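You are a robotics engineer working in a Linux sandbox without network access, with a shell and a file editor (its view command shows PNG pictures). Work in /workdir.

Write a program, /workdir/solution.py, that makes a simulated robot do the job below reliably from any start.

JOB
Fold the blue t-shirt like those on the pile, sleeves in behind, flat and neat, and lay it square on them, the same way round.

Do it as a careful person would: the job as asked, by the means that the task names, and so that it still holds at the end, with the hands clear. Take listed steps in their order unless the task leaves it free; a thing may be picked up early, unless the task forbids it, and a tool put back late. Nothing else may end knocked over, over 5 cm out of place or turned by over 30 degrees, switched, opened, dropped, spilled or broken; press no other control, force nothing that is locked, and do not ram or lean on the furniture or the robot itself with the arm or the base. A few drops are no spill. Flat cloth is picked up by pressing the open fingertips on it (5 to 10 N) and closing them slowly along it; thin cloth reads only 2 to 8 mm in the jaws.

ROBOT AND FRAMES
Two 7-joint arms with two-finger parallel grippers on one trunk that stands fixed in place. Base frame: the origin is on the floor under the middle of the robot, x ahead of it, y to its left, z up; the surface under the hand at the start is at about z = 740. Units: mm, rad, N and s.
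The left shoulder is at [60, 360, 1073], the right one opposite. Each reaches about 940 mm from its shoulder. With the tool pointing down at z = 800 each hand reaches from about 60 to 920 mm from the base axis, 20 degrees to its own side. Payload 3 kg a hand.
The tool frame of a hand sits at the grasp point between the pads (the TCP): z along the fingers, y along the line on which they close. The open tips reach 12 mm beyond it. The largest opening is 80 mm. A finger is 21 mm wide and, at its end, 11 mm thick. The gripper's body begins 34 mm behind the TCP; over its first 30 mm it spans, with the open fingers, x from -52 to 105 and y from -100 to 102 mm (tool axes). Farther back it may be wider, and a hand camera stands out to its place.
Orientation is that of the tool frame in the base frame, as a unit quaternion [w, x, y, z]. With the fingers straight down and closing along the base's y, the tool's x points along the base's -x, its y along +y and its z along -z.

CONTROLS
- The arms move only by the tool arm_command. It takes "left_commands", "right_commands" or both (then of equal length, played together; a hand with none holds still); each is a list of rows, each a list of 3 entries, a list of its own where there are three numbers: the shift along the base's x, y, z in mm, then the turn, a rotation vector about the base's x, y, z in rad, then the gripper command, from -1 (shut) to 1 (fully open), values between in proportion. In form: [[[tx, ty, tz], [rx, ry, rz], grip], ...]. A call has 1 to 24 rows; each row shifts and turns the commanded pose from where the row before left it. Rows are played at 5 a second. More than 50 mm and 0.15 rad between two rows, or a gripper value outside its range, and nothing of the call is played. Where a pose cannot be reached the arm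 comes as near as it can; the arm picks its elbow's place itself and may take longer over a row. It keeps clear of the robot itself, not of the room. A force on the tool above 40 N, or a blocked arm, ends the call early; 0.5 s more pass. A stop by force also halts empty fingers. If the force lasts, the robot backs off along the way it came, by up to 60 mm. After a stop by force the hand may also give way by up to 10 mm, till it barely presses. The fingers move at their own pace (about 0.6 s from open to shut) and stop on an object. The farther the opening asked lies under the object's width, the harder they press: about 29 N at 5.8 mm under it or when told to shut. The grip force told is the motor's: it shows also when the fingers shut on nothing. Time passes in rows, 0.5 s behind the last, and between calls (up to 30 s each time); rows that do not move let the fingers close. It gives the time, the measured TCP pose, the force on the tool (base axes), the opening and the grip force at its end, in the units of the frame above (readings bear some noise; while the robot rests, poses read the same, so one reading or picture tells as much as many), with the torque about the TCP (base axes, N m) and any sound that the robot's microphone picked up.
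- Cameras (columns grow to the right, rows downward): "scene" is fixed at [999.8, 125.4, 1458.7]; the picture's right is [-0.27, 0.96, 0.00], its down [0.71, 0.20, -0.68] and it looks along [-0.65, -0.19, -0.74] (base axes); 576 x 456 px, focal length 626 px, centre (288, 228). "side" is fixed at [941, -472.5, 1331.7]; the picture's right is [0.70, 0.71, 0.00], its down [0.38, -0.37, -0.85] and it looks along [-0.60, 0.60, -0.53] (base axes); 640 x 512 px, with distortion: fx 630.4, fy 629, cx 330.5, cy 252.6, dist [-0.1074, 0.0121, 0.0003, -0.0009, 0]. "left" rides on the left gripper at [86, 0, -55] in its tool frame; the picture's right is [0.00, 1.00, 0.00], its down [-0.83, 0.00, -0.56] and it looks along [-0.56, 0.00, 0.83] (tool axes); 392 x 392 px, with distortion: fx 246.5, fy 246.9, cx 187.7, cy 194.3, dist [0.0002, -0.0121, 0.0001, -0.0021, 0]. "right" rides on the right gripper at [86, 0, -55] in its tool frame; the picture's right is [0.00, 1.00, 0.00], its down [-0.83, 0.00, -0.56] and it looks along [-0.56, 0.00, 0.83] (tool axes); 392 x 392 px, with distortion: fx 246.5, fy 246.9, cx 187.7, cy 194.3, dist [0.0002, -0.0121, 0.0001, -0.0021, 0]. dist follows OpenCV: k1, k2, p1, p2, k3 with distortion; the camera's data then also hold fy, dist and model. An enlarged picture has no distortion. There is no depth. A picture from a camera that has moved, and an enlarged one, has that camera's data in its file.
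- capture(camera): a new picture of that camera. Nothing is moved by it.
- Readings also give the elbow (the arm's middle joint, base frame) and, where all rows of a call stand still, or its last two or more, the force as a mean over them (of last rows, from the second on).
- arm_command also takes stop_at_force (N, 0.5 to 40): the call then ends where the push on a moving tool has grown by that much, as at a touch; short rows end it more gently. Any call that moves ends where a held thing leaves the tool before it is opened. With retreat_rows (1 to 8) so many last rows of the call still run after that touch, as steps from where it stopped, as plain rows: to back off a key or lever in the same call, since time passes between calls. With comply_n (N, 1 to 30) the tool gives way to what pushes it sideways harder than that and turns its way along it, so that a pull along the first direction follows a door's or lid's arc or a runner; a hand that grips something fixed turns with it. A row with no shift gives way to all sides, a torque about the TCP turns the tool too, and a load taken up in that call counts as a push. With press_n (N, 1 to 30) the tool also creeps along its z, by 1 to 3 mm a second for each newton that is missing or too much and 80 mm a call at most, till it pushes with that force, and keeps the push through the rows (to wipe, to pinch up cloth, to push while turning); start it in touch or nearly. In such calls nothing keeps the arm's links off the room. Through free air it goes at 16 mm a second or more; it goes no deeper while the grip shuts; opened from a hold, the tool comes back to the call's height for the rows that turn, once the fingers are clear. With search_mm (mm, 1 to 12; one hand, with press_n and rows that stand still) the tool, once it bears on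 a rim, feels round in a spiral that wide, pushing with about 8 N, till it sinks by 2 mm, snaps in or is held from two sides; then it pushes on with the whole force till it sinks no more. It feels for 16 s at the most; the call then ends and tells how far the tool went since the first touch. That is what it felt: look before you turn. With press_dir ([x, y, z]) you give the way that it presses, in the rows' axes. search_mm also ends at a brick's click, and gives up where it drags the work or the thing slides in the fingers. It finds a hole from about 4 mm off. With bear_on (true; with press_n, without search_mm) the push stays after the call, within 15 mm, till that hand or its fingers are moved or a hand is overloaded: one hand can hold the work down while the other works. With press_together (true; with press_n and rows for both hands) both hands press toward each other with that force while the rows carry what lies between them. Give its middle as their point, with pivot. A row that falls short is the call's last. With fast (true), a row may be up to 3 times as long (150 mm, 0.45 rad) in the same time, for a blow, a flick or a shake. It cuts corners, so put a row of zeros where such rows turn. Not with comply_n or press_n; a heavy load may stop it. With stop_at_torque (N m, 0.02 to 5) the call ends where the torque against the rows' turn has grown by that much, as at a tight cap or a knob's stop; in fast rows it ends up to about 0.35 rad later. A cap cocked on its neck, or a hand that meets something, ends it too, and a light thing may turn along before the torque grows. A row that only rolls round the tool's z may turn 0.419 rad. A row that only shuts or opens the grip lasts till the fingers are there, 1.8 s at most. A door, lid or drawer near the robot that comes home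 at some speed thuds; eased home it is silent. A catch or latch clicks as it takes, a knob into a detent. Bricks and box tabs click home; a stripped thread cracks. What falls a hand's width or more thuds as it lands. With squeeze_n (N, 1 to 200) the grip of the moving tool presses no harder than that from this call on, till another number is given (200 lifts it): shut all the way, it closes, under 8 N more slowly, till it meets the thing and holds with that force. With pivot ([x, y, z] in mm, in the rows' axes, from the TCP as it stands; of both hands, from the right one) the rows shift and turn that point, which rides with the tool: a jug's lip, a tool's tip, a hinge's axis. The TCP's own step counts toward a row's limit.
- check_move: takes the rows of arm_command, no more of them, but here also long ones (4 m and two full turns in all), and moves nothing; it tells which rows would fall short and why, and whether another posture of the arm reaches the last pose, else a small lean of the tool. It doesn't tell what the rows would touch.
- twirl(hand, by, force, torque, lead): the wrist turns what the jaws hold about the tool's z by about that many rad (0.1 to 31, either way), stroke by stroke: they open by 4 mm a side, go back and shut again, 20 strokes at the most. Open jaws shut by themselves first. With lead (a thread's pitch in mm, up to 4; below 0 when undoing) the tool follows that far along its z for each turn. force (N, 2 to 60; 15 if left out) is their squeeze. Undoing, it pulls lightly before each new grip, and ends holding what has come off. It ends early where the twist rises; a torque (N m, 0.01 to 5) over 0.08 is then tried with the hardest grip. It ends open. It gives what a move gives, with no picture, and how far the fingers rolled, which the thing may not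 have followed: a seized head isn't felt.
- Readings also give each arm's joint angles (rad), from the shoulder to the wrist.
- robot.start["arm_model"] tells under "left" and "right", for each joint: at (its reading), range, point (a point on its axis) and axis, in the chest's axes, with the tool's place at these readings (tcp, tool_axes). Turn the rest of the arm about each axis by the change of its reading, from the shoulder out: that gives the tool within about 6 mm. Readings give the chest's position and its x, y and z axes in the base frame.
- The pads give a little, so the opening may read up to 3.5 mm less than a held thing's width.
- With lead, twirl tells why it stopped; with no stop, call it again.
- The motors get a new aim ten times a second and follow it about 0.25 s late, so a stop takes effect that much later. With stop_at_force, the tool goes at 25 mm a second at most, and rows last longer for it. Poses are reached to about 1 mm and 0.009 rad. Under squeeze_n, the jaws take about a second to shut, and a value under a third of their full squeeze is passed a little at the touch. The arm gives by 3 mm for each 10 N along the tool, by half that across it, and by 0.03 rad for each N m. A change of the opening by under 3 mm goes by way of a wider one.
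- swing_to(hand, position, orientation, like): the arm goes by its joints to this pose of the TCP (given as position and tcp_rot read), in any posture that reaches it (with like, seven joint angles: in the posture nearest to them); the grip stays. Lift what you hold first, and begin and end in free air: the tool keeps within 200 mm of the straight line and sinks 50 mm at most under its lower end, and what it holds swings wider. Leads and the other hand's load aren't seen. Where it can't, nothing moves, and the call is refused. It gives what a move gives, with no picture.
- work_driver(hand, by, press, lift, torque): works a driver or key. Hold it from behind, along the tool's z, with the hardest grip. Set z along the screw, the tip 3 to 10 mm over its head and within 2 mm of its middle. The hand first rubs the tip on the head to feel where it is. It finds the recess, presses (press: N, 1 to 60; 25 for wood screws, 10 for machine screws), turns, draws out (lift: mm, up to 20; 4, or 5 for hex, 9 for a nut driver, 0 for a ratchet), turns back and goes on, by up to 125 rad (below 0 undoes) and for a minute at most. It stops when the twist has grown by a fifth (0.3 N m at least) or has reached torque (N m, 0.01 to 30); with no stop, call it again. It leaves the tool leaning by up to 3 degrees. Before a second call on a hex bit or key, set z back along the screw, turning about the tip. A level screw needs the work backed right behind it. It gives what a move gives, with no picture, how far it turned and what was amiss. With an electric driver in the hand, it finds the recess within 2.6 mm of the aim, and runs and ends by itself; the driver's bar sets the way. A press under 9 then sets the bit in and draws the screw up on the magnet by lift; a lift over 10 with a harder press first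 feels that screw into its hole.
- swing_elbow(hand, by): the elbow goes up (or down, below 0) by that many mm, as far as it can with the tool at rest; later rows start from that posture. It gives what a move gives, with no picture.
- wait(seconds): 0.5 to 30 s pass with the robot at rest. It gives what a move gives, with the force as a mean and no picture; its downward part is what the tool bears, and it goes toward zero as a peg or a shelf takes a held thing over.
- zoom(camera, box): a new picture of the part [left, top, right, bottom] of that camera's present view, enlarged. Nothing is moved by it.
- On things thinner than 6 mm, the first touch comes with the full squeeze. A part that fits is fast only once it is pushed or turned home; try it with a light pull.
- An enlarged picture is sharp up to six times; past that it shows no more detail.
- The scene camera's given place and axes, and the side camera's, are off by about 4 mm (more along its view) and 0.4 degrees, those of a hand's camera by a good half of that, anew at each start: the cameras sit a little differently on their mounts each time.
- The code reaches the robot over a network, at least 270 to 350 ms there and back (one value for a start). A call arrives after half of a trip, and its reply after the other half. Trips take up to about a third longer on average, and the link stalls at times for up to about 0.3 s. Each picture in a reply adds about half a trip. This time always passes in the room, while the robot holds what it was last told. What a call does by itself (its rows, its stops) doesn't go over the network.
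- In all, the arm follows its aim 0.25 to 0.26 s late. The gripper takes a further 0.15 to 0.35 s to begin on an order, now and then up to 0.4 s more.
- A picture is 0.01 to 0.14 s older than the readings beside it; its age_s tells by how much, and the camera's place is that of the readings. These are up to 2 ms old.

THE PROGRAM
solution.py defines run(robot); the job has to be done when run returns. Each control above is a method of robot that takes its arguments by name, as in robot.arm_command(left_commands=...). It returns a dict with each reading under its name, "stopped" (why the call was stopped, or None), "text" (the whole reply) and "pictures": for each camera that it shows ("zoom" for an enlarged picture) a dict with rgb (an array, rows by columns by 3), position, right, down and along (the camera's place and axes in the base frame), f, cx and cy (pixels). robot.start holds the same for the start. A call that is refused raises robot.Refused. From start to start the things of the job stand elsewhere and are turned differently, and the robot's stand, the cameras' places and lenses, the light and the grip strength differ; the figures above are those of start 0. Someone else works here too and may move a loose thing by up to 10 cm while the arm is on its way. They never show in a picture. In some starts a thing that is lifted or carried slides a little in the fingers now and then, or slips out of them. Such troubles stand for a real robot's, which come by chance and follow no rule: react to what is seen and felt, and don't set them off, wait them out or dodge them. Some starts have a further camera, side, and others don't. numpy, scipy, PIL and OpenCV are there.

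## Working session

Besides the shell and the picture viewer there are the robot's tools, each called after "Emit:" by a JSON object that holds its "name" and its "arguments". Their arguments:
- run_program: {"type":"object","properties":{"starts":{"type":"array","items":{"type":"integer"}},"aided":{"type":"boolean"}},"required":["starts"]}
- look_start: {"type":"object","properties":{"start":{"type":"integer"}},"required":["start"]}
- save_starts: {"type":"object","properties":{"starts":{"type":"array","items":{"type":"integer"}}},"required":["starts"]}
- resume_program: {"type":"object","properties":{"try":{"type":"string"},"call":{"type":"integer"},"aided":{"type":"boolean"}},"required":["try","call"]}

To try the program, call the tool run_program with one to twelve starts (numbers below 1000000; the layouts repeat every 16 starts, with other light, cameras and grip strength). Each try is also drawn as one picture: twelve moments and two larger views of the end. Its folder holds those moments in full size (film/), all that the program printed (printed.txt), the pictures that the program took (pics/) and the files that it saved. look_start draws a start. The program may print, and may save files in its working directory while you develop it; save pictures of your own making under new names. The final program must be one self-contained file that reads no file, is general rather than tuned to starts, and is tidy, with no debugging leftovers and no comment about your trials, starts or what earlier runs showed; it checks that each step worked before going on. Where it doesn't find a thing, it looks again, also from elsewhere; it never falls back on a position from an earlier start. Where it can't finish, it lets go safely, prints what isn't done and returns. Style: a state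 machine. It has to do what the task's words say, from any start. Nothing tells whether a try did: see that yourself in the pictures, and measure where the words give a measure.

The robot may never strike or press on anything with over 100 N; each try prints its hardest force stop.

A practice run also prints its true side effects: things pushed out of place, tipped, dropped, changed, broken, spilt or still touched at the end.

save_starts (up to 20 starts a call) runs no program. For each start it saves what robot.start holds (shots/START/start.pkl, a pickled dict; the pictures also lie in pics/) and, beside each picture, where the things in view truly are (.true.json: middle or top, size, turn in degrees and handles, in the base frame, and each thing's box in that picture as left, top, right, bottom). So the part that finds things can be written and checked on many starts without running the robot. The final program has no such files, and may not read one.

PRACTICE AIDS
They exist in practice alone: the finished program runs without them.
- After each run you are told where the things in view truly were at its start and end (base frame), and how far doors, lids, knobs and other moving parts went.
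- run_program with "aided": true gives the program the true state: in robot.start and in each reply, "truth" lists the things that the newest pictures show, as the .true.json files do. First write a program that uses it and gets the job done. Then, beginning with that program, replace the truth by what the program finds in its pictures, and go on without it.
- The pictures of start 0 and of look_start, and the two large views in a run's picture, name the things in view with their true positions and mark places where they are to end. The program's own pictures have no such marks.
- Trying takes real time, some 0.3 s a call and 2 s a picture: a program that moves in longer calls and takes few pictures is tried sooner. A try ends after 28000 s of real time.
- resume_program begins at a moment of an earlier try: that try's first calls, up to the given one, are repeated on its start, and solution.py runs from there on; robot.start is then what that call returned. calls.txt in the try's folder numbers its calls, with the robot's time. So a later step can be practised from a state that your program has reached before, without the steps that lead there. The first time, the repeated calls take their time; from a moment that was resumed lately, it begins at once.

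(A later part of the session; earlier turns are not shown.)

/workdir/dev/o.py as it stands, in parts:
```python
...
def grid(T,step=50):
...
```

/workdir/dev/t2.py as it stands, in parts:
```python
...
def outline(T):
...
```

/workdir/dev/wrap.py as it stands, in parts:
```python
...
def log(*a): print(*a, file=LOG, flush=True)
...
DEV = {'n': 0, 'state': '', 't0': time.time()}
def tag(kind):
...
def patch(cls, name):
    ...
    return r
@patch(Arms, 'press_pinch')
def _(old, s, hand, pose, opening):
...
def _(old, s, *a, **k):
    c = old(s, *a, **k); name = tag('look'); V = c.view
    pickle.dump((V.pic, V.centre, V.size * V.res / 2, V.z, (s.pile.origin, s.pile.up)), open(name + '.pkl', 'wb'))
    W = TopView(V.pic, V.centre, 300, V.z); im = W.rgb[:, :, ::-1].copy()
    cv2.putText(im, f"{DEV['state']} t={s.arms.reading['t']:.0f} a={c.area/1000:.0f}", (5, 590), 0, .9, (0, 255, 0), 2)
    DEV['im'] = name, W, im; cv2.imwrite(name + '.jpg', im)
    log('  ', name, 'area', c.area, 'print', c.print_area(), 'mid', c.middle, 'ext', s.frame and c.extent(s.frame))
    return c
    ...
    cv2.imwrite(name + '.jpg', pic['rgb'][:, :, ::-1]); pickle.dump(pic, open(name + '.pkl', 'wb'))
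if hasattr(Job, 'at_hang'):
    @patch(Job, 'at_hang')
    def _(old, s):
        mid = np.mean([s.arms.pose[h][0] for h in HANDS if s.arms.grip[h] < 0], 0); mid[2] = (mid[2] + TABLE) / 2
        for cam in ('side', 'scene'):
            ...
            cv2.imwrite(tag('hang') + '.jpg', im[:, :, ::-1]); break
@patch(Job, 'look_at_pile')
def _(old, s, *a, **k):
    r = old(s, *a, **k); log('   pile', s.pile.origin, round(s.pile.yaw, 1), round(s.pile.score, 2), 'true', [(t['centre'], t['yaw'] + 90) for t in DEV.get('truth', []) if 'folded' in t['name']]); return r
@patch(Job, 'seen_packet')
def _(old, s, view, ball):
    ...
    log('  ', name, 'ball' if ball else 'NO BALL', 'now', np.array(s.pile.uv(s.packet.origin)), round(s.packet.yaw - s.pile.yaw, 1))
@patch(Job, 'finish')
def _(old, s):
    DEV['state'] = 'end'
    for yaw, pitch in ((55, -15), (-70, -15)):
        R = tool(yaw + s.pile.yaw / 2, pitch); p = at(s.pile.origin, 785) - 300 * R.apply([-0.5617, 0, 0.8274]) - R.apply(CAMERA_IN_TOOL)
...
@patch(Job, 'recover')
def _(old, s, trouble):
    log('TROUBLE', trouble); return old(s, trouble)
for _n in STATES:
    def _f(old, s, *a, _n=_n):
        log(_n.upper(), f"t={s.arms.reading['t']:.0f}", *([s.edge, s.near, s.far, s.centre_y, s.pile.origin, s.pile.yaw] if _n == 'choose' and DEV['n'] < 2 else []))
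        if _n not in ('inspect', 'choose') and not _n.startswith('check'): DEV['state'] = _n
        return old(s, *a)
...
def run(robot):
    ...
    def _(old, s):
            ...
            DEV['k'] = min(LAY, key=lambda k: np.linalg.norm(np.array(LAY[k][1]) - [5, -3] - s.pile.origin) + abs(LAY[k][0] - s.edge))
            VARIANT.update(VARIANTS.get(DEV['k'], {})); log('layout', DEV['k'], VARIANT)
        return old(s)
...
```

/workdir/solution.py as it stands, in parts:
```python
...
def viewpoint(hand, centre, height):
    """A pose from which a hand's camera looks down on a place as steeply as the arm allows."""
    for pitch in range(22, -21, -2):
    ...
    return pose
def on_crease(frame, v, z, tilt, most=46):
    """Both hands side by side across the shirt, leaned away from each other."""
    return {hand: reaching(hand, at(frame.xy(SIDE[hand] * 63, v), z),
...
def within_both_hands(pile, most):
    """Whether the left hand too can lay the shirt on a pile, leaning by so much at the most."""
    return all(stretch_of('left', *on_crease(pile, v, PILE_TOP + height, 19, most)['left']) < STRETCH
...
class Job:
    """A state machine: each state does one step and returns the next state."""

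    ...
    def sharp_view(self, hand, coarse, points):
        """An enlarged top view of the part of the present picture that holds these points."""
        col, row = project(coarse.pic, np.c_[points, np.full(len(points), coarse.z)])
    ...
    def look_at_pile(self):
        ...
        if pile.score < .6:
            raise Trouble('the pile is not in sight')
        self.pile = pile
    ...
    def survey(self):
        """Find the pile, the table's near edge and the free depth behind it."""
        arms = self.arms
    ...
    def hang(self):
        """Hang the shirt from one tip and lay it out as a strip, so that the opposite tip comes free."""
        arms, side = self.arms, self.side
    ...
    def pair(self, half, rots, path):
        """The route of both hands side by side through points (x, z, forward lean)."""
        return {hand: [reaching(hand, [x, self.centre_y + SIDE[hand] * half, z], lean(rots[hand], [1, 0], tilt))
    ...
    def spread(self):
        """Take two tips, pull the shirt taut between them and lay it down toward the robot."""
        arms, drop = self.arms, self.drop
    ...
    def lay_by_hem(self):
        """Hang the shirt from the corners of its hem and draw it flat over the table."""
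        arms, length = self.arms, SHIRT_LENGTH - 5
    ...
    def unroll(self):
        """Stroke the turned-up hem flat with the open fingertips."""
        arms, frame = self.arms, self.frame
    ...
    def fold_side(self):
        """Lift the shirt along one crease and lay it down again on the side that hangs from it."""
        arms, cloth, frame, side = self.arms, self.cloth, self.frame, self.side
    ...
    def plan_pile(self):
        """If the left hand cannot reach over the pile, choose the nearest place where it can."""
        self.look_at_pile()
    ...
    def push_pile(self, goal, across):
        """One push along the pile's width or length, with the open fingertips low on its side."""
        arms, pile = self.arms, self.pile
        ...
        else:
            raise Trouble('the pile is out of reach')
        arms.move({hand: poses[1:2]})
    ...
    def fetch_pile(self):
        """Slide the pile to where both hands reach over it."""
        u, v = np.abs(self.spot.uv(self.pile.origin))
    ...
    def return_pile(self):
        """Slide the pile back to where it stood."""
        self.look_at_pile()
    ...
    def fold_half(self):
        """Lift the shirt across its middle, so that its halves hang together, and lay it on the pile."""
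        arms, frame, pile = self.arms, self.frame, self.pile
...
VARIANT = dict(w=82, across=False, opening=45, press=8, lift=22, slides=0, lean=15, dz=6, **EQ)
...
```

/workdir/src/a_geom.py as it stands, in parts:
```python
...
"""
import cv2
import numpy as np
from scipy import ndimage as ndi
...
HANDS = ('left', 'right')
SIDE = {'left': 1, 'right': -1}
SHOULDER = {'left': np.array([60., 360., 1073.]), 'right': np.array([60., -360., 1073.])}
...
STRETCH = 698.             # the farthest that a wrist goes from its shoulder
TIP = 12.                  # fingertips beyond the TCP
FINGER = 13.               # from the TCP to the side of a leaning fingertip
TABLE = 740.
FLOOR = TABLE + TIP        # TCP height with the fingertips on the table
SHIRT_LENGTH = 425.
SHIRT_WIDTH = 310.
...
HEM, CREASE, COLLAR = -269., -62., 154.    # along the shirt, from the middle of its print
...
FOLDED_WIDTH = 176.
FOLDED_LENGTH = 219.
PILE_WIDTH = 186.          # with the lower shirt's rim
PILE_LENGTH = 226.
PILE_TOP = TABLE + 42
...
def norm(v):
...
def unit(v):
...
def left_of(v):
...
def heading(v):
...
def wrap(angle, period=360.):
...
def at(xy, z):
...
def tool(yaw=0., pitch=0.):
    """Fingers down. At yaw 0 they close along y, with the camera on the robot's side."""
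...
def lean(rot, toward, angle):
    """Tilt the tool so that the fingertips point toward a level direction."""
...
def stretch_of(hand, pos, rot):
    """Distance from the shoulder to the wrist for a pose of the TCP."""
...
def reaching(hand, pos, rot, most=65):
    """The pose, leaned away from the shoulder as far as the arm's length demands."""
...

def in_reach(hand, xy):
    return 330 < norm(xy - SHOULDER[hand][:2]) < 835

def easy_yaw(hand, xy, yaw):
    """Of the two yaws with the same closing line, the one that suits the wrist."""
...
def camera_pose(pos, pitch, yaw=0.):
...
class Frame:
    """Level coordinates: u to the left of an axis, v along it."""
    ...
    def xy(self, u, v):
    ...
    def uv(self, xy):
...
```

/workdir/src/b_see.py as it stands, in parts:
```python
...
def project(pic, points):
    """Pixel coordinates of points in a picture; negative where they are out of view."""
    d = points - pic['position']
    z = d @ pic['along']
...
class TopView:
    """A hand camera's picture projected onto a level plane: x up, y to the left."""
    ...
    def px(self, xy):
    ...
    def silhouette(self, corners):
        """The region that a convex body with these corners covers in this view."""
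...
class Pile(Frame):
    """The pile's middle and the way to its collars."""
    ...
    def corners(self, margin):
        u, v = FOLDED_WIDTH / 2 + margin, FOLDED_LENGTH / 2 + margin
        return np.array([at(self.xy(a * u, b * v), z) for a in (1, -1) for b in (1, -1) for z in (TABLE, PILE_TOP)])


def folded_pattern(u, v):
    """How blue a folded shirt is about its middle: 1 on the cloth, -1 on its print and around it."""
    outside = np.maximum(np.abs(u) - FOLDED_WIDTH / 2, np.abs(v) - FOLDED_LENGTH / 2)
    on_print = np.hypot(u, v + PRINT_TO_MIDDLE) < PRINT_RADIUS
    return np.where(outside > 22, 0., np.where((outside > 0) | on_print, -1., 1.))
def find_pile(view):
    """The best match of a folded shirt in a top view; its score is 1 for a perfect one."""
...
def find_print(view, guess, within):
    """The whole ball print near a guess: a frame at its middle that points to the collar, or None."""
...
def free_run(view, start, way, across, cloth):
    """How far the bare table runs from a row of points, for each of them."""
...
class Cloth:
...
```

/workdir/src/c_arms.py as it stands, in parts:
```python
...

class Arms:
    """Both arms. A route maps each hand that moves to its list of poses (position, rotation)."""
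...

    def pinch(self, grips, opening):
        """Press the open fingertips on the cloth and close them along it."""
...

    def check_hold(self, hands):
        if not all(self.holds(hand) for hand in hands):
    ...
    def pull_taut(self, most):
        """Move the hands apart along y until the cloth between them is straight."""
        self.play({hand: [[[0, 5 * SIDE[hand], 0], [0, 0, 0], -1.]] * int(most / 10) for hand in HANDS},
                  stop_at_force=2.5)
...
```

View /workdir/pics/m.jpg

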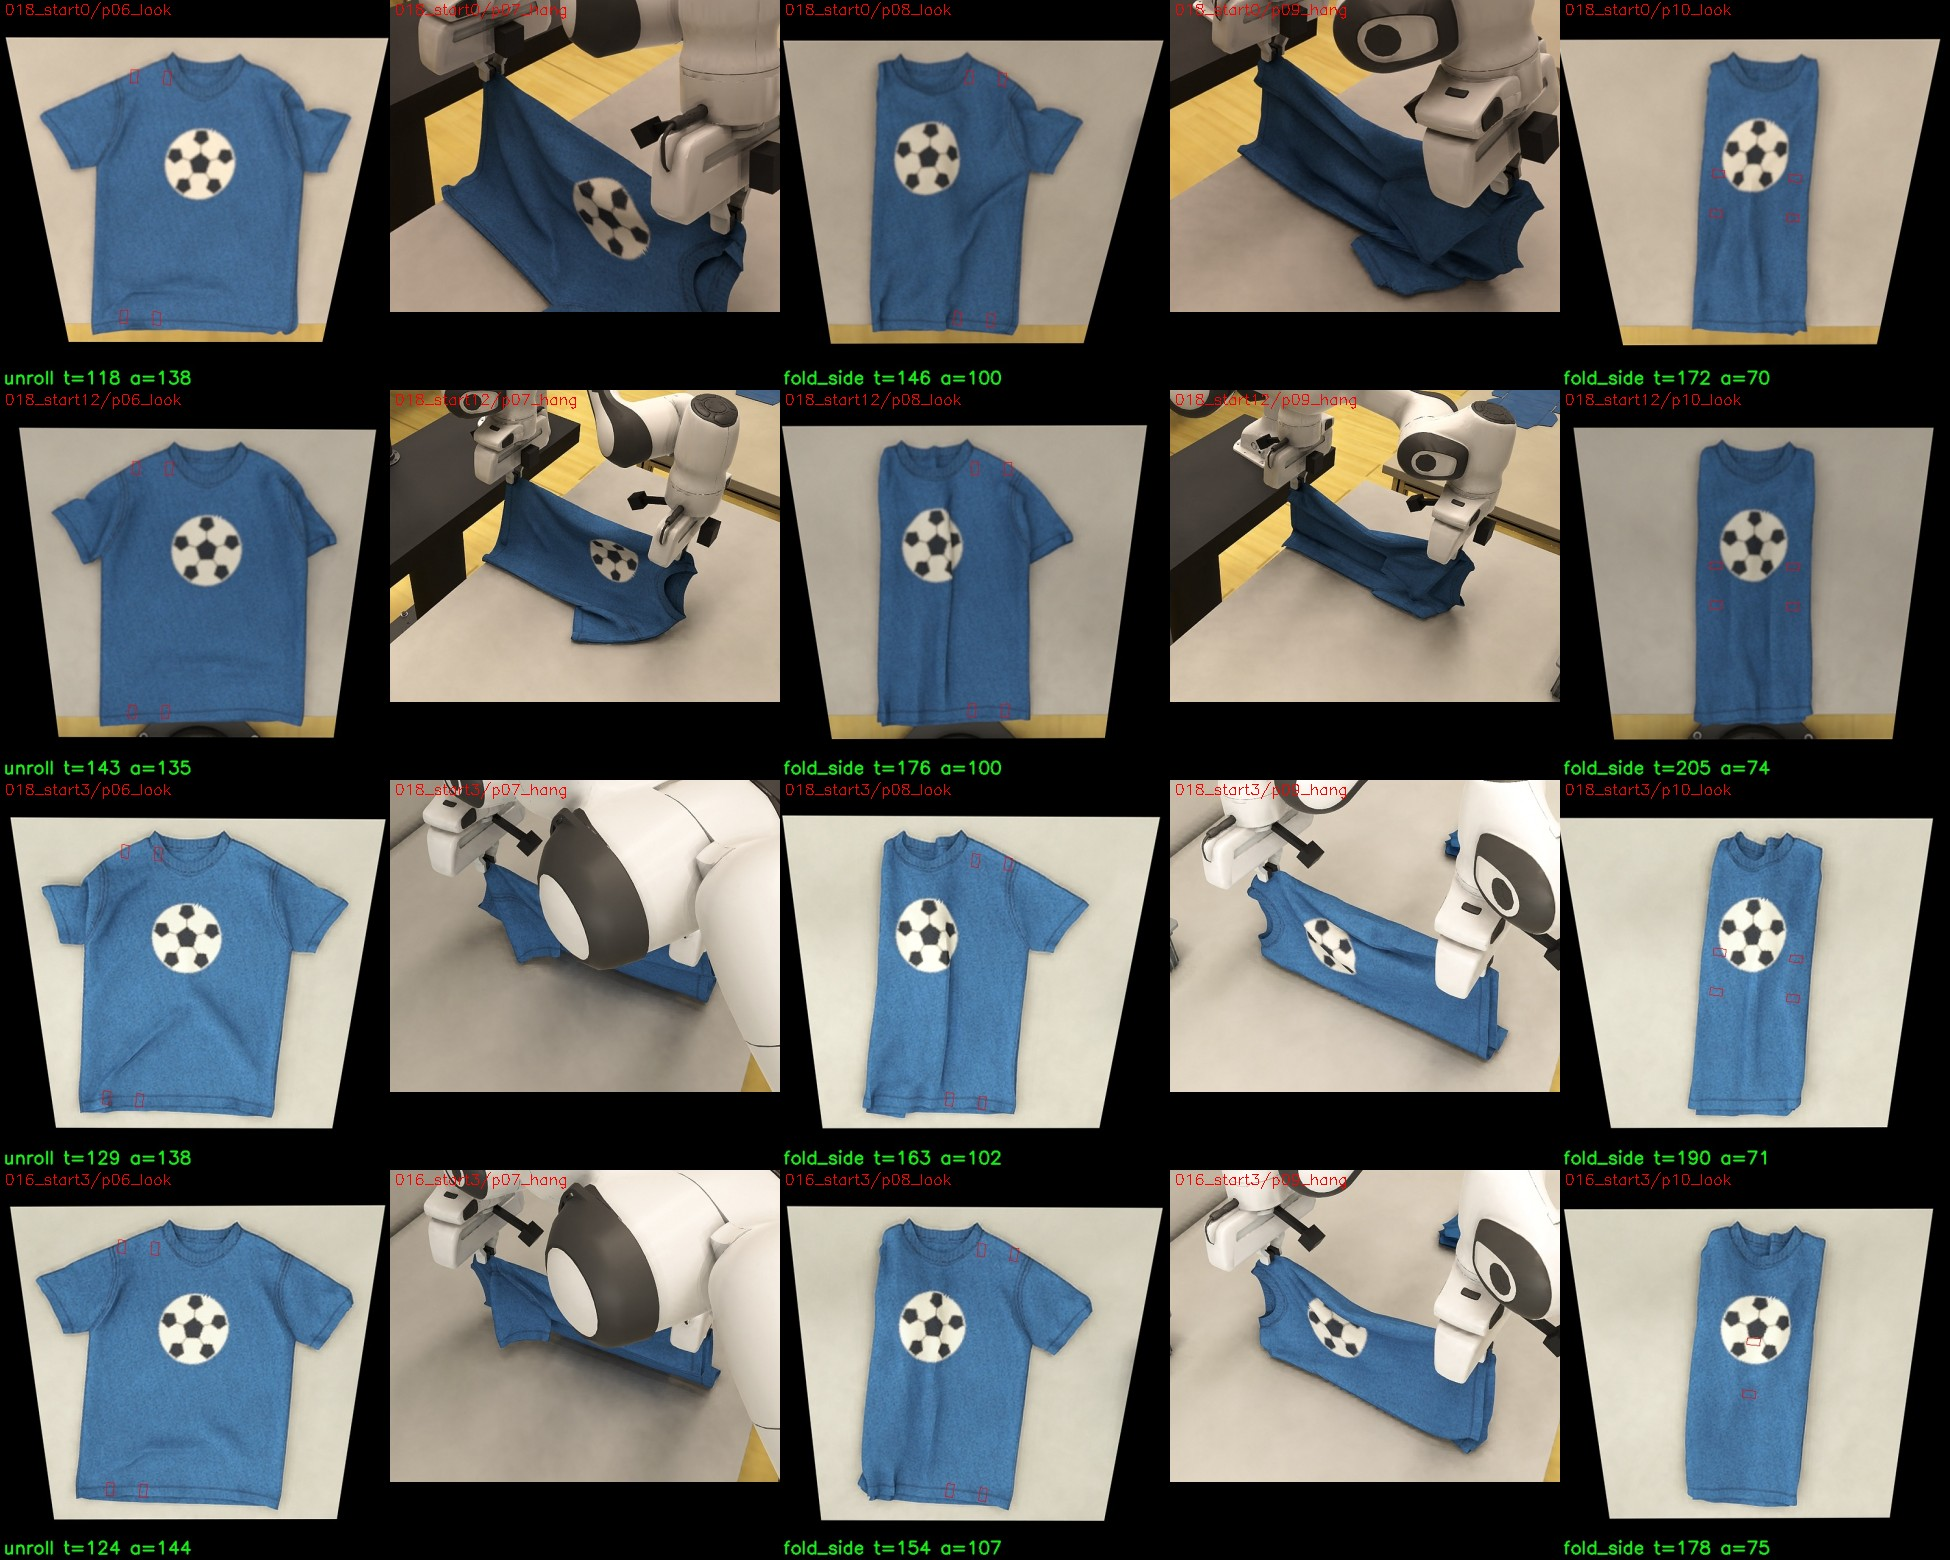

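```bash
cd /workdir; cat > src/d_job.py <<'E'
# ----------------------------------------------------------------- the job

PARK = {hand: (np.array([520., 520. * SIDE[hand], 1030.]), tool()) for hand in HANDS}
PINCH = FLOOR + 1.3        # TCP height at which the fingertips press on thin cloth
SIDE_CREASE = 82.          # from the middle of the shirt
FOLDING = (-45, 85), (-125, 170), (-122, 130), (-80, 65), (-40, 35)       # a side crease: outward, up
SMOOTHING = 8., 18.        # how far the first and the second side crease are drawn out at the end
LAYING = (108, 240), (105, 200), (25, 125), (-60, 48), (-87, 28)          # the cross crease: along the pile, up
MOST_STEPS = 120


def other(hand):
    return 'right' if hand == 'left' else 'left'


def viewpoint(hand, centre, height):
    """A pose from which a hand's camera looks down on a place as steeply as the arm allows."""
    for pitch in range(22, -21, -2):
        back = 1.15 * height * np.tan(np.radians(23 - pitch))
        pose = camera_pose([max(centre[0] - back, 330), centre[1], TABLE + height], pitch)
        if stretch_of(hand, *pose) < 680:
            break
    return pose


def on_crease(frame, v, z, tilt=19, most=46):
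    """Both hands side by side across the shirt, leaned away from each other."""
    return {hand: reaching(hand, at(frame.xy(SIDE[hand] * 63, v), z),
                           lean(tool(frame.yaw - 90 * SIDE[hand]), -SIDE[hand] * frame.left, tilt), most)
            for hand in HANDS}


def within_both_hands(pile, most):
    """Whether the left hand too can lay the shirt on a pile, leaning by so much at the most."""
    return all(stretch_of('left', *on_crease(pile, v, PILE_TOP + height, most=most)['left']) < STRETCH
               for v, height in LAYING)


class Job:
    """A state machine: each state does one step and returns the next state."""

    def __init__(self, robot):
        self.arms = Arms(robot)
        self.pile = self.cloth = self.frame = None
        self.edge = self.near = self.far = self.centre_y = None     # the work place on the table
        self.home = self.spot = None       # where the pile belongs and where it is wanted, while it is moved
        self.laid = None                   # the state that last laid the shirt down
        self.let_go_at = self.grip = self.tips = self.drop = self.up = None
        self.side = 1
        self.folds = self.starts = self.strokes = self.pushes = 0
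        self.stacked = False
        self.trouble = None

    def run(self):
        state = self.survey
        for _ in range(MOST_STEPS):
            try:
                state = state()
            except Trouble as trouble:
                self.trouble, state = trouble, self.recover
            if state is None:
                return
        self.give_up()

    # ---- looking

    def top_view(self, hand, centre, height, z=TABLE + 6, res=2.):
        self.arms.travel({hand: viewpoint(hand, centre, height), other(hand): PARK[other(hand)]})
        return TopView(self.arms.picture(hand), centre, .3 * height * res + 120, z, res)

    def sharp_view(self, hand, coarse, points):
        """An enlarged top view of the part of the present picture that holds these points."""
        col, row = project(coarse.pic, np.c_[points, np.full(len(points), coarse.z)])
        size = len(coarse.pic['rgb'])
        half = min(max(np.ptp(col), np.ptp(row)) / 2 + 10, size / 2)
        middle = np.clip([col.min() + col.max(), row.min() + row.max()], 2 * half, 2 * (size - half)) / 2
        pic = self.arms.picture(hand, np.r_[middle - half, middle + half])
        return TopView(pic, (points.min(0) + points.max(0)) / 2, np.ptp(points, axis=0).max() / 2 + 30, coarse.z)

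    def look(self, centre=None, height=560.):
        """Find the shirt, from elsewhere if it is not wholly in the first picture; None if it is nowhere."""
        middle = np.array([self.near + 200, self.centre_y])
        places = [middle if centre is None else centre, middle, middle + [0, -400], middle + [0, 300]]
        self.cloth = None
        for _ in range(6):
            if not places:
                break
            place = places.pop(0)
            hand = 'left' if place[1] > -60 else 'right'
            view = self.top_view(hand, place, height)
            cloth = Cloth.find(view, self.pile)
            height = 600.
            if cloth and cloth.whole():
                self.cloth = Cloth.find(self.sharp_view(hand, view, cloth.outline), self.pile) or cloth
                break
            if cloth:
                self.cloth = cloth
                places.insert(0, (cloth.points.min(0) + cloth.points.max(0)) / 2)
        return self.cloth

    def look_at_pile(self):
        """Measure the pile anew, from higher up if need be. Whether it was found."""
        z = PILE_TOP + (12 if self.stacked else -2)
        for height, res in ((400., 1.), (560., 2.)):
            pile = find_pile(self.top_view('right', self.pile.origin, height, z, res))
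            if pile.score > .6:
                self.pile = pile
                return True
        return False

    def mid_line(self, half):
        """The y about which something this wide can be laid out clear of the pile."""
        return max(self.centre_y, self.pile.corners(0)[:, 1].max() + half + 60)

    # ---- states: finding things

    def survey(self):
        """Find the pile, the table's near edge and the free depth behind it."""
        arms, shift = self.arms, (0, -150, 150)[self.starts % 3]
        self.starts += 1
        pics = []
        for pitch in (22, 2):
            arms.travel({hand: camera_pose([400, y + shift, 1330], pitch) for hand, y in zip(HANDS, (200, -340))})
            pics += [arms.picture(hand) for hand in HANDS]
        piles = [find_pile(TopView(pic, pic['position'][:2] + [150, 0], 520, PILE_TOP - 4, 2.)) for pic in pics]
        pile = max(piles, key=lambda p: p.score)
        if pile.score < .6:
            raise Trouble('the pile is not in sight')
        runs = []
        for pic, way in ((pics[0], -1.), (pics[2], 1.)):
            view = TopView(pic, [600, 150], 600, TABLE, 2.)
            blue = ndi.binary_dilation(ndi.binary_fill_holes(view.blue), iterations=16)
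            start = np.array([pile.origin[0], 130.])
            run = free_run(view, start, np.array([way, 0]), np.arange(-200, 200, 8.), blue)
            runs.append(start[0] + way * run[np.isfinite(run)])
        self.pile, self.starts = pile, 0
        self.edge = np.median(runs[0]) - 10 if len(runs[0]) > 5 else pile.corners(40)[:, 0].min()
        self.centre_y = np.clip(pile.corners(0)[:, 1].max() + 295, 0, 180)
        reach = SHOULDER['right'][0] + np.sqrt(895 ** 2 - (210 + self.centre_y) ** 2)
        self.far = min(np.percentile(np.r_[runs[1], 1200], 10) - 40, reach)
        self.near = max(np.clip(self.far - 445, self.edge + 70, self.edge + 110), 370)
        blue = view.grid[view.blue & ~view.silhouette(pile.corners(30))]
        self.look(np.median(blue, axis=0) if len(blue) else None, 400.)
        return self.choose

    def inspect(self):
        self.look()
        return self.choose

    def choose(self):
        """Decide from the last look what the shirt needs next."""
        cloth = self.cloth
        if cloth is None:
            self.grip, self.side = (self.pile.origin, self.pile.up), 1
            return self.hang
        self.frame = self.face_up_frame()
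        if self.frame is None:
            self.folds = self.strokes = 0
            return self.choose_spreading
        if self.folds:
            return self.fold_side if self.folds == 1 else self.plan_pile
        if self.strokes < 4:
            if self.frame.xy(0, HEM)[0] < self.edge - 4:
                return self.draw_up
            if cloth.extent(self.frame, across=(-120, 120))[2] > HEM + 14:
                return self.unroll
        return self.fold_side

    def face_up_frame(self):
        """The shirt's frame if it lies face up at the work place, flat and with the folds made so far."""
        cloth, folds = self.cloth, self.folds
        ball = find_print(cloth.view, self.frame or Frame([self.near + 200, self.centre_y], [1, 0]), 130)
        edges = (FOLDED_WIDTH if folds > 0 else SHIRT_WIDTH) / 2, -(FOLDED_WIDTH if folds > 1 else SHIRT_WIDTH) / 2
        frame = ball and cloth.axis(ball, (-230, 110) if folds > 1 else (-200, -60), edges)
        if frame is None or abs(frame.yaw) > 20:
            return None
        right, left, hem, collar = cloth.extent(frame)
        whole = abs(collar - COLLAR) < 18 and hem < HEM + (30 if folds else 70)
        tucked = all(abs(u) < FOLDED_WIDTH / 2 + 24 for u in (left, right)[:folds])
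        if not (whole and tucked and cloth.area > (115e3, 88e3, 63e3)[folds]):
            return None
        return Frame(ball.origin, frame.up) if folds == 1 else frame

    def choose_spreading(self):
        """Decide how to get the shirt flat, face up, with its hem toward the robot."""
        cloth, laid, self.laid = self.cloth, self.laid, None
        if self.pile.distance(cloth.outline).min() < (60 if self.home else 22):
            self.look_at_pile()
            return self.hang_from(cloth.outline[np.argmax(self.pile.distance(cloth.outline))])
        if self.home:
            return self.return_pile
        hem = cloth.hem() if cloth.area > 70e3 else None
        if hem is not None:
            self.up = left_of(unit(hem[1] - hem[0]))
            self.tips = hem if cloth.print_area() > 40 else hem[::-1]
            if self.tips[0][1] < self.tips[1][1] - 30:
                return self.hang_from(self.tips[0])
            if self.up[0] < .5:
                return self.lay_by_hem
            self.tips, self.drop = (cloth.extreme([.3, 1]), cloth.extreme([.3, -1])), 355.
            return self.spread
        if laid == self.spread and cloth.area > 70e3:
            tip = cloth.extreme([1, 0])
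            end = max(cloth.extreme([-.3, 1]), cloth.extreme([-.3, -1]), key=lambda e: norm(e - tip))
            self.tips, self.drop = (tip, cloth.extreme(unit(end - tip))), 355.
            return self.spread
        if laid == self.hang:
            tip = cloth.farthest_from(self.let_go_at)
            self.tips, self.drop = (tip, cloth.farthest_from(tip)), 330.
            return self.spread if norm(self.tips[0] - self.tips[1]) > 400 else self.hang_from(tip, -self.side)
        if laid == self.lay_by_hem and cloth.area > 110e3 and cloth.print_area() < 40:
            return self.hang_from(cloth.extreme([-1, -.6]))
        tips = [tip for tip in cloth.sewn_corners() if self.can_pinch(tip)][:3] or [cloth.middle]
        self.starts += 1
        return self.hang_from(tips[(self.starts - 1) % len(tips)])

    def can_pinch(self, xy):
        return xy[0] > self.edge + 5 and any(330 < norm(xy - SHOULDER[hand][:2]) < 835 for hand in HANDS)

    def hang_from(self, tip, side=1):
        self.grip, self.side = self.cloth.grip_at(tip, 18), side
        return self.hang

    # ---- states: spreading the shirt

    def hang(self):
        """Hang the shirt from one tip and lay it out as a strip, so that the opposite tip comes free."""
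        arms, side, (grip, way) = self.arms, self.side, self.grip
        hand = 'left' if side > 0 else 'right'
        if not 330 < norm(grip - SHOULDER[hand][:2]) < 790:
            hand = min(HANDS, key=lambda h: abs(norm(grip - SHOULDER[h][:2]) - 560))
        self.folds, self.stacked, self.frame = 0, False, None
        arms.travel({other(hand): PARK[other(hand)]})
        rot = tool(easy_yaw(hand, grip, heading(way)))
        if self.pile.distance(grip) < 60:
            arms.pinch_by_touch(hand, reaching(hand, at(grip, PILE_TOP + TIP + 30), rot, 20), 45)
            arms.move({hand: [arms.raised(hand, TABLE + 300)]}, 60)
        else:
            arms.pinch({hand: reaching(hand, at(grip, PINCH), rot, 20)}, 45)
        x, y = max(self.edge + 170, 450), self.mid_line(200 if side > 0 else 270)
        start, end = y - 200 * side, y + 270 * side
        top = np.array([x, start, TABLE + 550])
        arms.move({hand: [reaching(hand, p, rot) for p in ((arms.raised(hand, TABLE + 120)[0] + top) / 2, top)]}, 90)
        path = [(x, start + 30 * side, TABLE + 480), (x, start + 190 * side, TABLE + 340),
                (x, end - 50 * side, TABLE + 60), (x, end, TABLE + 28)]
        arms.move({hand: [reaching(hand, p, rot) for p in path]}, 60)
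        arms.release([hand])
        self.laid, self.let_go_at = self.hang, np.array([x, end])
        return self.inspect

    def pair(self, half, rots, path):
        """The route of both hands side by side through points (x, z, forward lean)."""
        y = self.mid_line(half)
        return {hand: [reaching(hand, [x, y + SIDE[hand] * half, z], lean(rots[hand], [1, 0], tilt))
                       for x, z, tilt in path] for hand in HANDS}

    def spread(self):
        """Take two tips, pull the shirt taut between them and lay it down toward the robot."""
        arms, drop = self.arms, self.drop
        tips = dict(zip(HANDS, sorted(self.tips, key=lambda t: -t[1])))
        found = {hand: self.cloth.grip_at(tips[hand], 16) for hand in HANDS}
        span = found['left'][0] - found['right'][0]
        near = max(self.near, 388)
        start = min(near + drop + 20, self.far)
        middle = (found['left'][0][0] + found['right'][0][0] + 2 * start) / 4
        for turns in ((0, 0), (-30, 30), (30, -30), (-60, 60), (60, -60)):
            grips, rots = {}, {}
            for (hand, (grip, way)), turn in zip(found.items(), turns):
                yaw = easy_yaw(hand, grip, heading(way) + turn)
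                grips[hand] = reaching(hand, at(grip, PINCH), tool(yaw), 20)
                rots[hand] = tool(SIDE[hand] * np.clip(SIDE[hand] * (yaw + 90 - heading(span)), -110, 40))
            lift = self.pair(norm(span) / 2, rots, [(middle, TABLE + .6 * drop, 0), (start, TABLE + drop + 40, 0)])
            if arms.can_carry(grips, lift):
                break
        else:
            return self.hang_from(tips['left'])
        arms.pinch(grips, 45)
        arms.move(lift, 75)
        half = arms.pull_taut(min(160, 560 - norm(span))) / 2
        path = [(start - 10, TABLE + drop - 20, 0), (near + 60, TABLE + 55, 0), (near, TABLE + 28, 0)]
        arms.move(self.pair(half, rots, path), 55)
        arms.release(HANDS)
        self.laid = self.spread
        return self.inspect

    def lay_by_hem(self):
        """Hang the shirt from the corners of its hem and draw it flat over the table."""
        arms, length = self.arms, SHIRT_LENGTH - 5
        along = unit(self.tips[0] - self.tips[1])
        points = {hand: tip - 13 * SIDE[hand] * along + 8 * self.up for hand, tip in zip(HANDS, self.tips)}
        grips = {hand: reaching(hand, at(points[hand], PINCH), tool(heading(along) - 90), 15) for hand in HANDS}
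        rots = dict.fromkeys(HANDS, tool())
        start = min(self.near + length + 70, self.far)
        middle = (points['left'][0] + points['right'][0]) / 2
        lift = self.pair(norm(points['left'] - points['right']) / 2, rots,
                         [(middle, TABLE + .6 * length, 0), (start, TABLE + length + 50, 20)])
        if not arms.can_carry(grips, lift):
            return self.hang_from(self.tips[0])
        arms.pinch(grips, 40)
        arms.move(lift, 75)
        half = arms.pull_taut(70) / 2
        path = [(start - 45, TABLE + length - 45, 20), (self.near + length - 65, TABLE + length - 60, 15),
                (self.near + 55, TABLE + 55, 5), (self.near, TABLE + 26, 0)]
        arms.move(self.pair(half, rots, path), 55)
        arms.release(HANDS)
        self.laid = self.lay_by_hem
        return self.inspect

    def unroll(self):
        """Stroke the turned-up hem flat with the open fingertips."""
        arms, frame = self.arms, self.frame
        bend = self.cloth.extent(frame, across=(-120, 120))[2]
        rot = tool(frame.yaw)
        stroke = ((62, 8), (-35, 8)) if self.strokes == 0 else ((62, 5), (28, 5), (8, 12), (-15, 14), (-40, 8))
        self.strokes += 1
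        route = {hand: [(at(frame.xy(112 * SIDE[hand], bend + dv), FLOOR + dz), rot) for dv, dz in stroke]
                 for hand in HANDS}
        arms.hover({hand: route[hand][0] for hand in HANDS}, 50)
        arms.move({hand: [(route[hand][0][0] + [0, 0, 10], rot)] + route[hand] for hand in HANDS}, 16)
        arms.release(HANDS, 50)
        return self.inspect

    def draw_up(self):
        """Draw the shirt by its shoulders until its hem lies on the table."""
        arms, frame = self.arms, self.frame
        distance = self.edge + 25 - frame.xy(0, HEM)[0]
        self.strokes += 1

        def shoulders(dv, dz):
            return {hand: reaching(hand, at(frame.xy(112 * SIDE[hand], COLLAR - 42 + dv), PINCH + dz), tool(frame.yaw), 25)
                    for hand in HANDS}

        arms.pinch(shoulders(0, 0), 36)
        arms.move(route_through([shoulders(distance, 12)]), 20)
        arms.release(HANDS)
        return self.inspect

    # ---- states: folding

    def fold_side(self):
        """Lift the shirt along one crease and lay it down again on the side that hangs from it."""
        arms, frame = self.arms, self.frame
        far = HANDS[self.folds]
        near, side = other(far), SIDE[far]
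        u = side * SIDE_CREASE
        _, _, hem, shoulder = self.cloth.extent(frame, across=(u - 8, u + 8))

        def crease(out, dz):
            return {hand: reaching(hand, at(frame.xy(u + side * out, v), PINCH + dz), tool(frame.yaw), 30)
                    for hand, v in ((near, hem + 17), (far, shoulder - 20))}

        grips = crease(0, 0)
        stations = [crease(*station) for station in (*FOLDING, (SMOOTHING[self.folds], 14))]
        arms.travel({far: PARK[far], near: arms.approach(grips)[near][0]})
        arms.pinch(grips, 40)
        arms.move(route_through(stations[:2]), 48)
        arms.move(route_through(stations[2:]), 35)
        arms.release(HANDS)
        self.folds += 1
        return self.inspect

    def fold_half(self):
        """Lift the shirt across its middle, so that its halves hang together, and lay it on the pile."""
        arms, frame, pile = self.arms, self.frame, self.pile
        lifted, above = frame.xy(0, CREASE + 90), pile.xy(0, LAYING[0][0])
        stations = [(frame, CREASE + 30, PINCH + 110), (frame, CREASE + 90, PINCH + 235)]
        stations += [(Frame(lifted + f * (above - lifted), frame.up + f * (pile.up - frame.up)), 0, PILE_TOP + LAYING[0][1])
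                     for f in (1 / 3, 2 / 3)]
        stations += [(pile, v, PILE_TOP + height) for v, height in LAYING]
        arms.travel({'right': PARK['right']})
        arms.swing('left', *on_crease(frame, CREASE, TABLE + 200)['left'])
        for tilt in (19, 14, 24):
            grips = on_crease(frame, CREASE, PINCH + 2, tilt)
            carry = [on_crease(*station, tilt) for station in stations]
            if arms.can_carry(grips, route_through(carry)):
                break
        else:
            raise Trouble('the pile is out of reach')
        arms.pinch(grips, 50)
        arms.move(route_through(carry[:5]), 48)
        arms.check_hold(HANDS)
        arms.move(route_through(carry[5:]), 35)
        arms.release(HANDS)
        self.stacked = True
        return self.check_stack

    def check_stack(self):
        """See that the folded shirt covers the pile squarely; else take it off and begin again."""
        pile = self.pile
        view = self.top_view('right', pile.origin, 400., PILE_TOP + 12, 1.)
        shirt = find_pile(view)
        square = norm(shirt.origin - pile.origin) < 25 and abs(wrap(shirt.yaw - pile.yaw)) < 10
        astray = np.sum(view.blue & (shirt.distance(view.grid) > 22)) * view.res ** 2
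        if shirt.score > .6 and square and astray < 1500:
            return self.return_pile if self.home else self.finish
        self.trouble = 'the shirt did not lie square on the pile'
        self.grip, self.side = (shirt.xy(0, FOLDED_LENGTH / 2 - 35), shirt.up), 1
        return self.hang

    # ---- states: bringing the pile within reach, and back

    def plan_pile(self):
        """If the left hand cannot reach over the pile, choose the nearest place where it can."""
        if not self.look_at_pile():
            raise Trouble('the pile is not in sight')
        pile = self.pile
        if within_both_hands(pile, 36):
            return self.fold_half
        for most, nearer in ((26, 0), (34, 0), (26, 160), (42, 160)):
            shifts = [(u, -v) for u in range(0, 301, 20) for v in range(0, nearer + 1, 20)]
            for u, v in sorted(shifts, key=lambda s: s[0] - s[1] + 60 * np.count_nonzero(s)):
                spot = Pile(pile.xy(u, v), pile.up)
                x, y, _ = spot.corners(0).T
                on_table = x.min() > min(self.edge + 15, pile.corners(1)[:, 0].min())
                if on_table and y.max() < self.frame.origin[1] - 190 and within_both_hands(spot, most):
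                    self.home, self.spot, self.pushes = self.home or pile, spot, 0
                    return self.fetch_pile
        return self.fold_half

    def push_pile(self, goal, across):
        """One push along the pile's width or length, with the open fingertips low on its side."""
        arms, pile = self.arms, self.pile
        axis = goal.left if across else goal.up
        shift = axis * ((goal.origin - pile.origin) @ axis)
        way, behind = unit(shift), FINGER + (PILE_WIDTH if across else PILE_LENGTH) / 2
        stroke = [at(pile.origin + (d - behind) * way, FLOOR + dz)
                  for d, dz in ((-28, 130), (-28, 25), (-25, 7), (min(norm(shift), 300), 7))]
        self.pushes += 1
        for hand in sorted(HANDS, key=lambda h: abs(norm(stroke[0][:2] - SHOULDER[h][:2]) - 600)):
            rot = lean(tool(goal.yaw - 90 * across * SIDE[hand]), way, 12 if self.stacked else 6)
            poses = [reaching(hand, pos, rot, 4) for pos in stroke]
            if all(stretch_of(hand, *pose) < STRETCH for pose in poses):
                arms.travel({hand: poses[0], other(hand): PARK[other(hand)]})
                if arms.can({hand: poses}):
                    break
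        else:
            raise Trouble('the pile is out of reach')
        arms.move({hand: poses[1:2]})
        for pose in poses[2:]:
            arms.play(arms.rows({hand: [pose]}, 20, .1), stop_at_force=8)
        pos, rot = arms.pose[hand]
        arms.move({hand: [(pos - at(25 * way, -5), rot), (pos - at(40 * way, -100), rot)]})
        self.pile = Pile(pos[:2] + behind * way, goal.up)
        if not self.look_at_pile():
            raise Trouble('the pile is not in sight')

    def fetch_pile(self):
        """Slide the pile to where both hands reach over it."""
        u, v = np.abs(self.spot.uv(self.pile.origin))
        if max(u, v) < 18 or self.pushes >= 5:
            return self.fold_half
        self.push_pile(self.spot, across=u >= 18)
        return self.fetch_pile

    def return_pile(self):
        """Slide the pile back to where it stood."""
        u, v = np.abs(self.home.uv(self.pile.origin))
        if max(u, v) >= 24 and self.pushes < 12:
            self.push_pile(self.home, across=v < 24)
            return self.return_pile
        if max(u, v) >= 40:
            print('Not done: the pile is not back in its place.')
        self.home = None
        return self.finish if self.stacked else self.inspect

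    # ---- states: the ends

    def finish(self):
        self.arms.travel(PARK)

    def let_go(self):
        """Put what the hands hold down on the free table, and open them."""
        arms = self.arms
        holding = [hand for hand in HANDS if arms.holds(hand)]
        middle = np.mean([arms.pose[hand][0] for hand in holding or HANDS], axis=0)
        try:
            if holding and middle[2] > TABLE + 60:
                place, high = (self.near + 150, self.mid_line(200)), max(middle[2], TABLE + 300)
                path = at(middle, high), at(place, high), at(place, TABLE + 70)
                arms.move({hand: [reaching(hand, arms.pose[hand][0] + p - middle, arms.pose[hand][1]) for p in path]
                           for hand in holding}, 55)
        finally:
            arms.release(HANDS)

    def recover(self):
        self.laid = None
        self.let_go()
        if self.stacked:
            return self.return_pile if self.home else self.finish
        return self.survey if self.pile is None else self.inspect

    def give_up(self):
        """Let go, put the pile back if that can be done, and say what is left undone."""
        with suppress(Trouble):
            self.let_go()
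            while self.home and self.pile.distance(self.cloth.outline).min() > 60:
                self.return_pile()
            self.finish()
        undone = [] if self.stacked else ['the shirt is not folded and on the pile']
        undone += ['the pile is not back in its place'] if self.home else []
        print(f"Not done: {' and '.join(undone) or 'the hands are not parked'}. Last trouble: {self.trouble}.")


def run(robot):
    Job(robot).run()
E
python3 - <<'E'
s=open('/workdir/src/a_geom.py').read()
s=s.replace('import cv2\n','from contextlib import suppress\n\nimport cv2\n')
a=s.index("def in_reach("); b=s.index("def easy_yaw(")
s=s[:a]+s[b:]
open('/workdir/src/a_geom.py','w').write(s)
s=open('/workdir/src/b_see.py').read()
s=s.replace('''for z in (TABLE, PILE_TOP)])
''','''for z in (TABLE, PILE_TOP)])

    def distance(self, xy):
        """How far points lie outside its rim."""
        u, v = self.uv(xy)
        return np.maximum(np.abs(u) - FOLDED_WIDTH / 2, np.abs(v) - FOLDED_LENGTH / 2)
''')
s=s.rstrip()+'\n\n\n'
open('/workdir/src/b_see.py','w').write(s)
s=open('/workdir/src/c_arms.py').read()
s=s.replace('''class Arms:''','''def route_through(stations):
    """The route through a list of stations, each with a pose for every hand."""
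    return {hand: [station[hand] for station in stations] for hand in stations[0]}


class Arms:''')
a=s.index("    def pinch(self"); b=s.index("    def check_hold(")
s=s[:a]+'''    def can_carry(self, grips, carry):
        """Whether the arms can pinch at these poses and then follow a route."""
        return self.can({hand: route + [grips[hand]] + carry[hand] for hand, route in self.approach(grips).items()})

    def hover(self, poses, opening):
        for hand in poses:
            self.grip[hand] = opening / 40 - 1
        self.move(self.approach(poses), 100)

    def pinch(self, grips, opening):
        """Press the open fingertips on cloth that lies on the table, and close them along it."""
        self.hover(grips, opening)
        self.move({hand: [(pos + [0, 0, dz], rot) for dz in (19, 7, 2, 0)] for hand, (pos, rot) in grips.items()})
        self.shut(grips)

    def pinch_by_touch(self, hand, pose, opening):
        """A pinch at a height that is found by touch, from a pose above it."""
        self.hover({hand: pose}, opening)
        self.play({hand: [[[0, 0, -20], [0, 0, 0], self.grip[hand]]] * 6}, stop_at_force=4)
        self.play({hand: [[[0, 0, 0], [0, 0, 0], self.grip[hand]]] * 6}, press_n=8)
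        self.sync(hand)
        self.shut([hand])

    def shut(self, hands):
        rows = {}
        for hand in hands:
            self.grip[hand] = -1.
            ease = max(0., self.push(hand) - 9) * .3
            rows[hand] = [[[0, 0, dz], [0, 0, 0], -1.] for dz in (ease, 0, 8)]
        self.play(rows)
        self.check_hold(hands)

'''+s[b:]
s=s.replace("* int(most / 10) for hand in HANDS},","* max(1, int(most / 10)) for hand in HANDS},")
s=s.rstrip()+'\n\n\n'
open('/workdir/src/c_arms.py','w').write(s)

s=open('/workdir/dev/wrap.py').read()
s=s.replace('''@patch(Arms, 'press_pinch')''','''@patch(Arms, 'pinch_by_touch')''')
s=s.replace("    c = old(s, *a, **k); name = tag('look'); V = c.view","    c = old(s, *a, **k)\n    if c is None: log('   NO CLOTH'); return c\n    name = tag('look'); V = c.view")
s=s.replace(", 'ext', s.frame and c.extent(s.frame))",")")
a=s.index("if hasattr(Job, 'at_hang'):"); b=s.index("@patch(Job, 'look_at_pile')")
s=s[:a]+'''@patch(Job, 'face_up_frame')
def _(old, s):
    f = old(s); c = s.cloth
    ball = find_print(c.view, s.frame or Frame([s.near + 200, s.centre_y], [1, 0]), 130)
    if ball: log('   folds', s.folds, 'ok' if f else 'REJECTED', 'ball', ball.origin, round(ball.yaw, 1), 'frame', f and (f.origin, round(f.yaw, 1)), 'ext', c.extent(f or ball), 'mid', c.extent(f or ball, along=(-150, 50))[:2])
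    return f
'''+s[b:]
a=s.index("@patch(Job, 'seen_packet')"); b=s.index("@patch(Job, 'finish')")
s=s[:a]+'''@patch(Job, 'top_view')
def _(old, s, hand, centre, height, z=TABLE + 6, res=2.):
    view = old(s, hand, centre, height, z, res)
    if s.stacked:
        name = tag('packet'); pickle.dump((view.pic, s.pile.origin, s.pile.up), open(name + '.pkl', 'wb')); im = view.rgb[:, :, ::-1].copy(); P = find_pile(view)
        for F, c in ((s.pile, (0, 255, 0)), (P, (0, 255, 255))):
            for a, b in ((1, 1), (1, -1), (-1, -1), (-1, 1)): cv2.circle(im, tuple(int(v) for v in view.px(F.xy(88 * a, 110 * b))), 2, c, -1)
        DEV['im'] = name, view, im; cv2.imwrite(name + '.jpg', im)
        log('  ', name, 'score', round(P.score, 2), 'off', np.array(s.pile.uv(P.origin)), round(P.yaw - s.pile.yaw, 1), 'astray', np.sum(view.blue & (P.distance(view.grid) > 22)))
    return view
'''+s[b:]
s=s.replace('''def _(old, s, trouble):
    log('TROUBLE', trouble); return old(s, trouble)''','''def _(old, s):
    log('TROUBLE', s.trouble); return old(s)''')
s=s.replace("if _n not in ('inspect', 'choose') and","if _n not in ('inspect', 'choose', 'choose_spreading') and")
s=s.replace("VARIANT.update(VARIANTS.get(DEV['k'], {})); log('layout', DEV['k'], VARIANT)","globals().update(VARIANTS.get(DEV['k'], {})); log('layout', DEV['k'], VARIANTS.get(DEV['k']))")
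s=s.replace("    DEV['state'] = 'end'\n    for yaw","    DEV['state'] = 'end'; s.stacked = False\n    for yaw")
open('/workdir/dev/wrap.py','w').write(s)
E
cat > dev/cfg.py <<'E'


STATES = 'survey inspect choose hang spread lay_by_hem unroll draw_up fold_side plan_pile fetch_pile return_pile fold_half check_stack'.split()
LIMIT = (480, 3600)
VARIANTS = {2: dict(SMOOTHING=(16., 28.)), 15: dict(SMOOTHING=(16., 28.))}
E
sh dev/mk.sh; cat dev/mock.py | head -70
```

```text
import os,sys,pickle,numpy as np,cv2
os.makedirs('/tmp/mock',exist_ok=True); os.chdir('/tmp/mock')
for f in os.listdir('.'): os.remove(f)
G={}; exec(compile(open('/workdir/solution.py').read(),'solution.py','exec'),G)
Rot=G['Rotation']
N=1600
def PX(xy): return (np.array([1400,800.])-np.asarray(xy))[...,::-1]
BLUE=(55,100,150)
def draw(im,F,v0):
    cv2.circle(im,tuple(int(v) for v in PX(F.xy(0,v0))),54,(220,215,205),-1)
    for u,v in [(0,0)]+[39*G['direction'](90+72*k) for k in range(5)]: cv2.circle(im,tuple(int(v) for v in PX(F.xy(u,v0+v))),11,(36,38,44),-1)
def base():
    im=np.full((N,N,3),(200,192,180),'u1'); im[1400-315:]=(210,180,90); im[:1400-950,400:700]=110
    F=G['Frame']([528,-537],G['direction'](8))
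    cv2.fillConvexPoly(im,PX([F.xy(a*91,b*109) for a,b in((1,1),(1,-1),(-1,-1),(-1,1))]).astype('i4'),BLUE)
    draw(im,F,-58)
    return im
def saved(f):
    im=base(); pic=pickle.load(open('/workdir/runs/'+f,'rb'))
    V=G['TopView'](pic,[600,0],400); m=G['ndi'].binary_fill_holes(V.blue); m[:,690:]=0
    im[400:1200,400:1200][m]=V.rgb[m]; return im
def poly(P,o=(355,0),yaw=0,ball=None,hem=True):
    im=base(); F=G['Frame'](o,G['direction'](yaw))
    cv2.fillPoly(im,[PX([F.xy(u,v) for u,v in P]).astype('i4')],BLUE)
    if hem: cv2.line(im,*[tuple(int(v) for v in PX(F.xy(u,14))) for u in (max(p[0] for p in P if p[1]==0),min(p[0] for p in P if p[1]==0))],(40,75,115),3)
    if ball: draw(im,F,ball)
    return im
H=[(155,0),(160,260),(195,253),(241,335),(131,389),(48,425),(0,410)]; C=[(90,0),(90,405),(48,425),(0,410)]
mir=lambda P:[(-u,v) for u,v in P[::-1]]
def done():
    im=base(); return im
ball=269 if 'up' in sys.argv else None
stages=[saved('010_start1/a0_z.pkl'),saved('010_start1/a1_z.pkl'),saved('010_start1/b1_z.pkl'),saved('010_start1/b2_z.pkl'),poly(H+mir(H),ball=ball),poly(C+mir(H),ball=ball),poly(C+mir(C),ball=ball),done()]
class R:
    class Refused(Exception): pass
    def __init__(s):
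        s.start=pickle.load(open('/workdir/shots/1/start.pkl','rb')); s.r=dict(s.start); s.k=0; s.g={'left':1,'right':1}; s.t=0; s.dirty=False
    def pose(s,h):
        w,x,y,z=s.r[h+'_tcp_rot']; return np.array(s.r[h+'_position']),Rot.from_quat([x,y,z,w])
    def arm_command(s,fast=False,**k):
        s.r=dict(s.r,stopped=None,text=''); n=0
        for h in s.g:
            rows=k.get(h+'_commands')
            if not rows: continue
            assert len(rows)<=24 and n in (0,len(rows)); n=len(rows); p,R_=s.pose(h)
            for a,b,g in rows:
                assert np.linalg.norm(a)<=50*(1+2*fast) and np.linalg.norm(b)<=.15*(1+2*fast) and -1<=g<=1,(a,b,g)
                p=p+a; R_=Rot.from_rotvec(b)*R_
                if s.g[h]==-1 and g>-1: s.dirty=True
                s.g[h]=g
            x,y,z,w=R_.as_quat(); s.r[h+'_position']=p.tolist(); s.r[h+'_tcp_rot']=[w,x,y,z]; s.r[h+'_gripper_width']=max(4,40*(g+1))
        s.r['t']+=.9+.2*n; return s.r
    def check_move(s,**k):
        for v in k.values(): assert len(v)<=24
        return {'text':'every row is in reach'}
    def wait(s,seconds): return s.r
    def capture(s,camera,box=(0,0,392,392)):
        if camera not in s.g: return {'pictures':{camera:s.start['pictures'][camera],'zoom':s.start['pictures'][camera]}}
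        if s.dirty: s.k=min(s.k+1,len(stages)-1); s.dirty=False
        p,R_=s.pose(camera); k=392/(box[2]-box[0])
        pic=dict(position=p+R_.apply([86,0,-55]),right=R_.apply([0,1,0]),down=R_.apply([-.8274,0,-.5617]),along=R_.apply([-.5617,0,.8274]),f=246.5*k,cx=(190-box[0])*k,cy=(194-box[1])*k)
        J,I=np.meshgrid(np.arange(392),np.arange(392)); d=pic['along']+((J-pic['cx'])/pic['f'])[...,None]*pic['right']+((I-pic['cy'])/pic['f'])[...,None]*pic['down']
        q=PX(pic['position'][:2]+d[...,:2]*((746-pic['position'][2])/d[...,2:])).astype('f')
        pic['rgb']=cv2.remap(stages[s.k],q[...,0],q[...,1],cv2.INTER_LINEAR)
        return {'pictures':{camera:pic,'zoom':pic}}
    def zoom(s,camera,box): return s.capture(camera,box)
G['run'](R())
print(''.join(l[:170].rstrip()+'\n' for l in open('log.txt') if not l.startswith('   [')))
```

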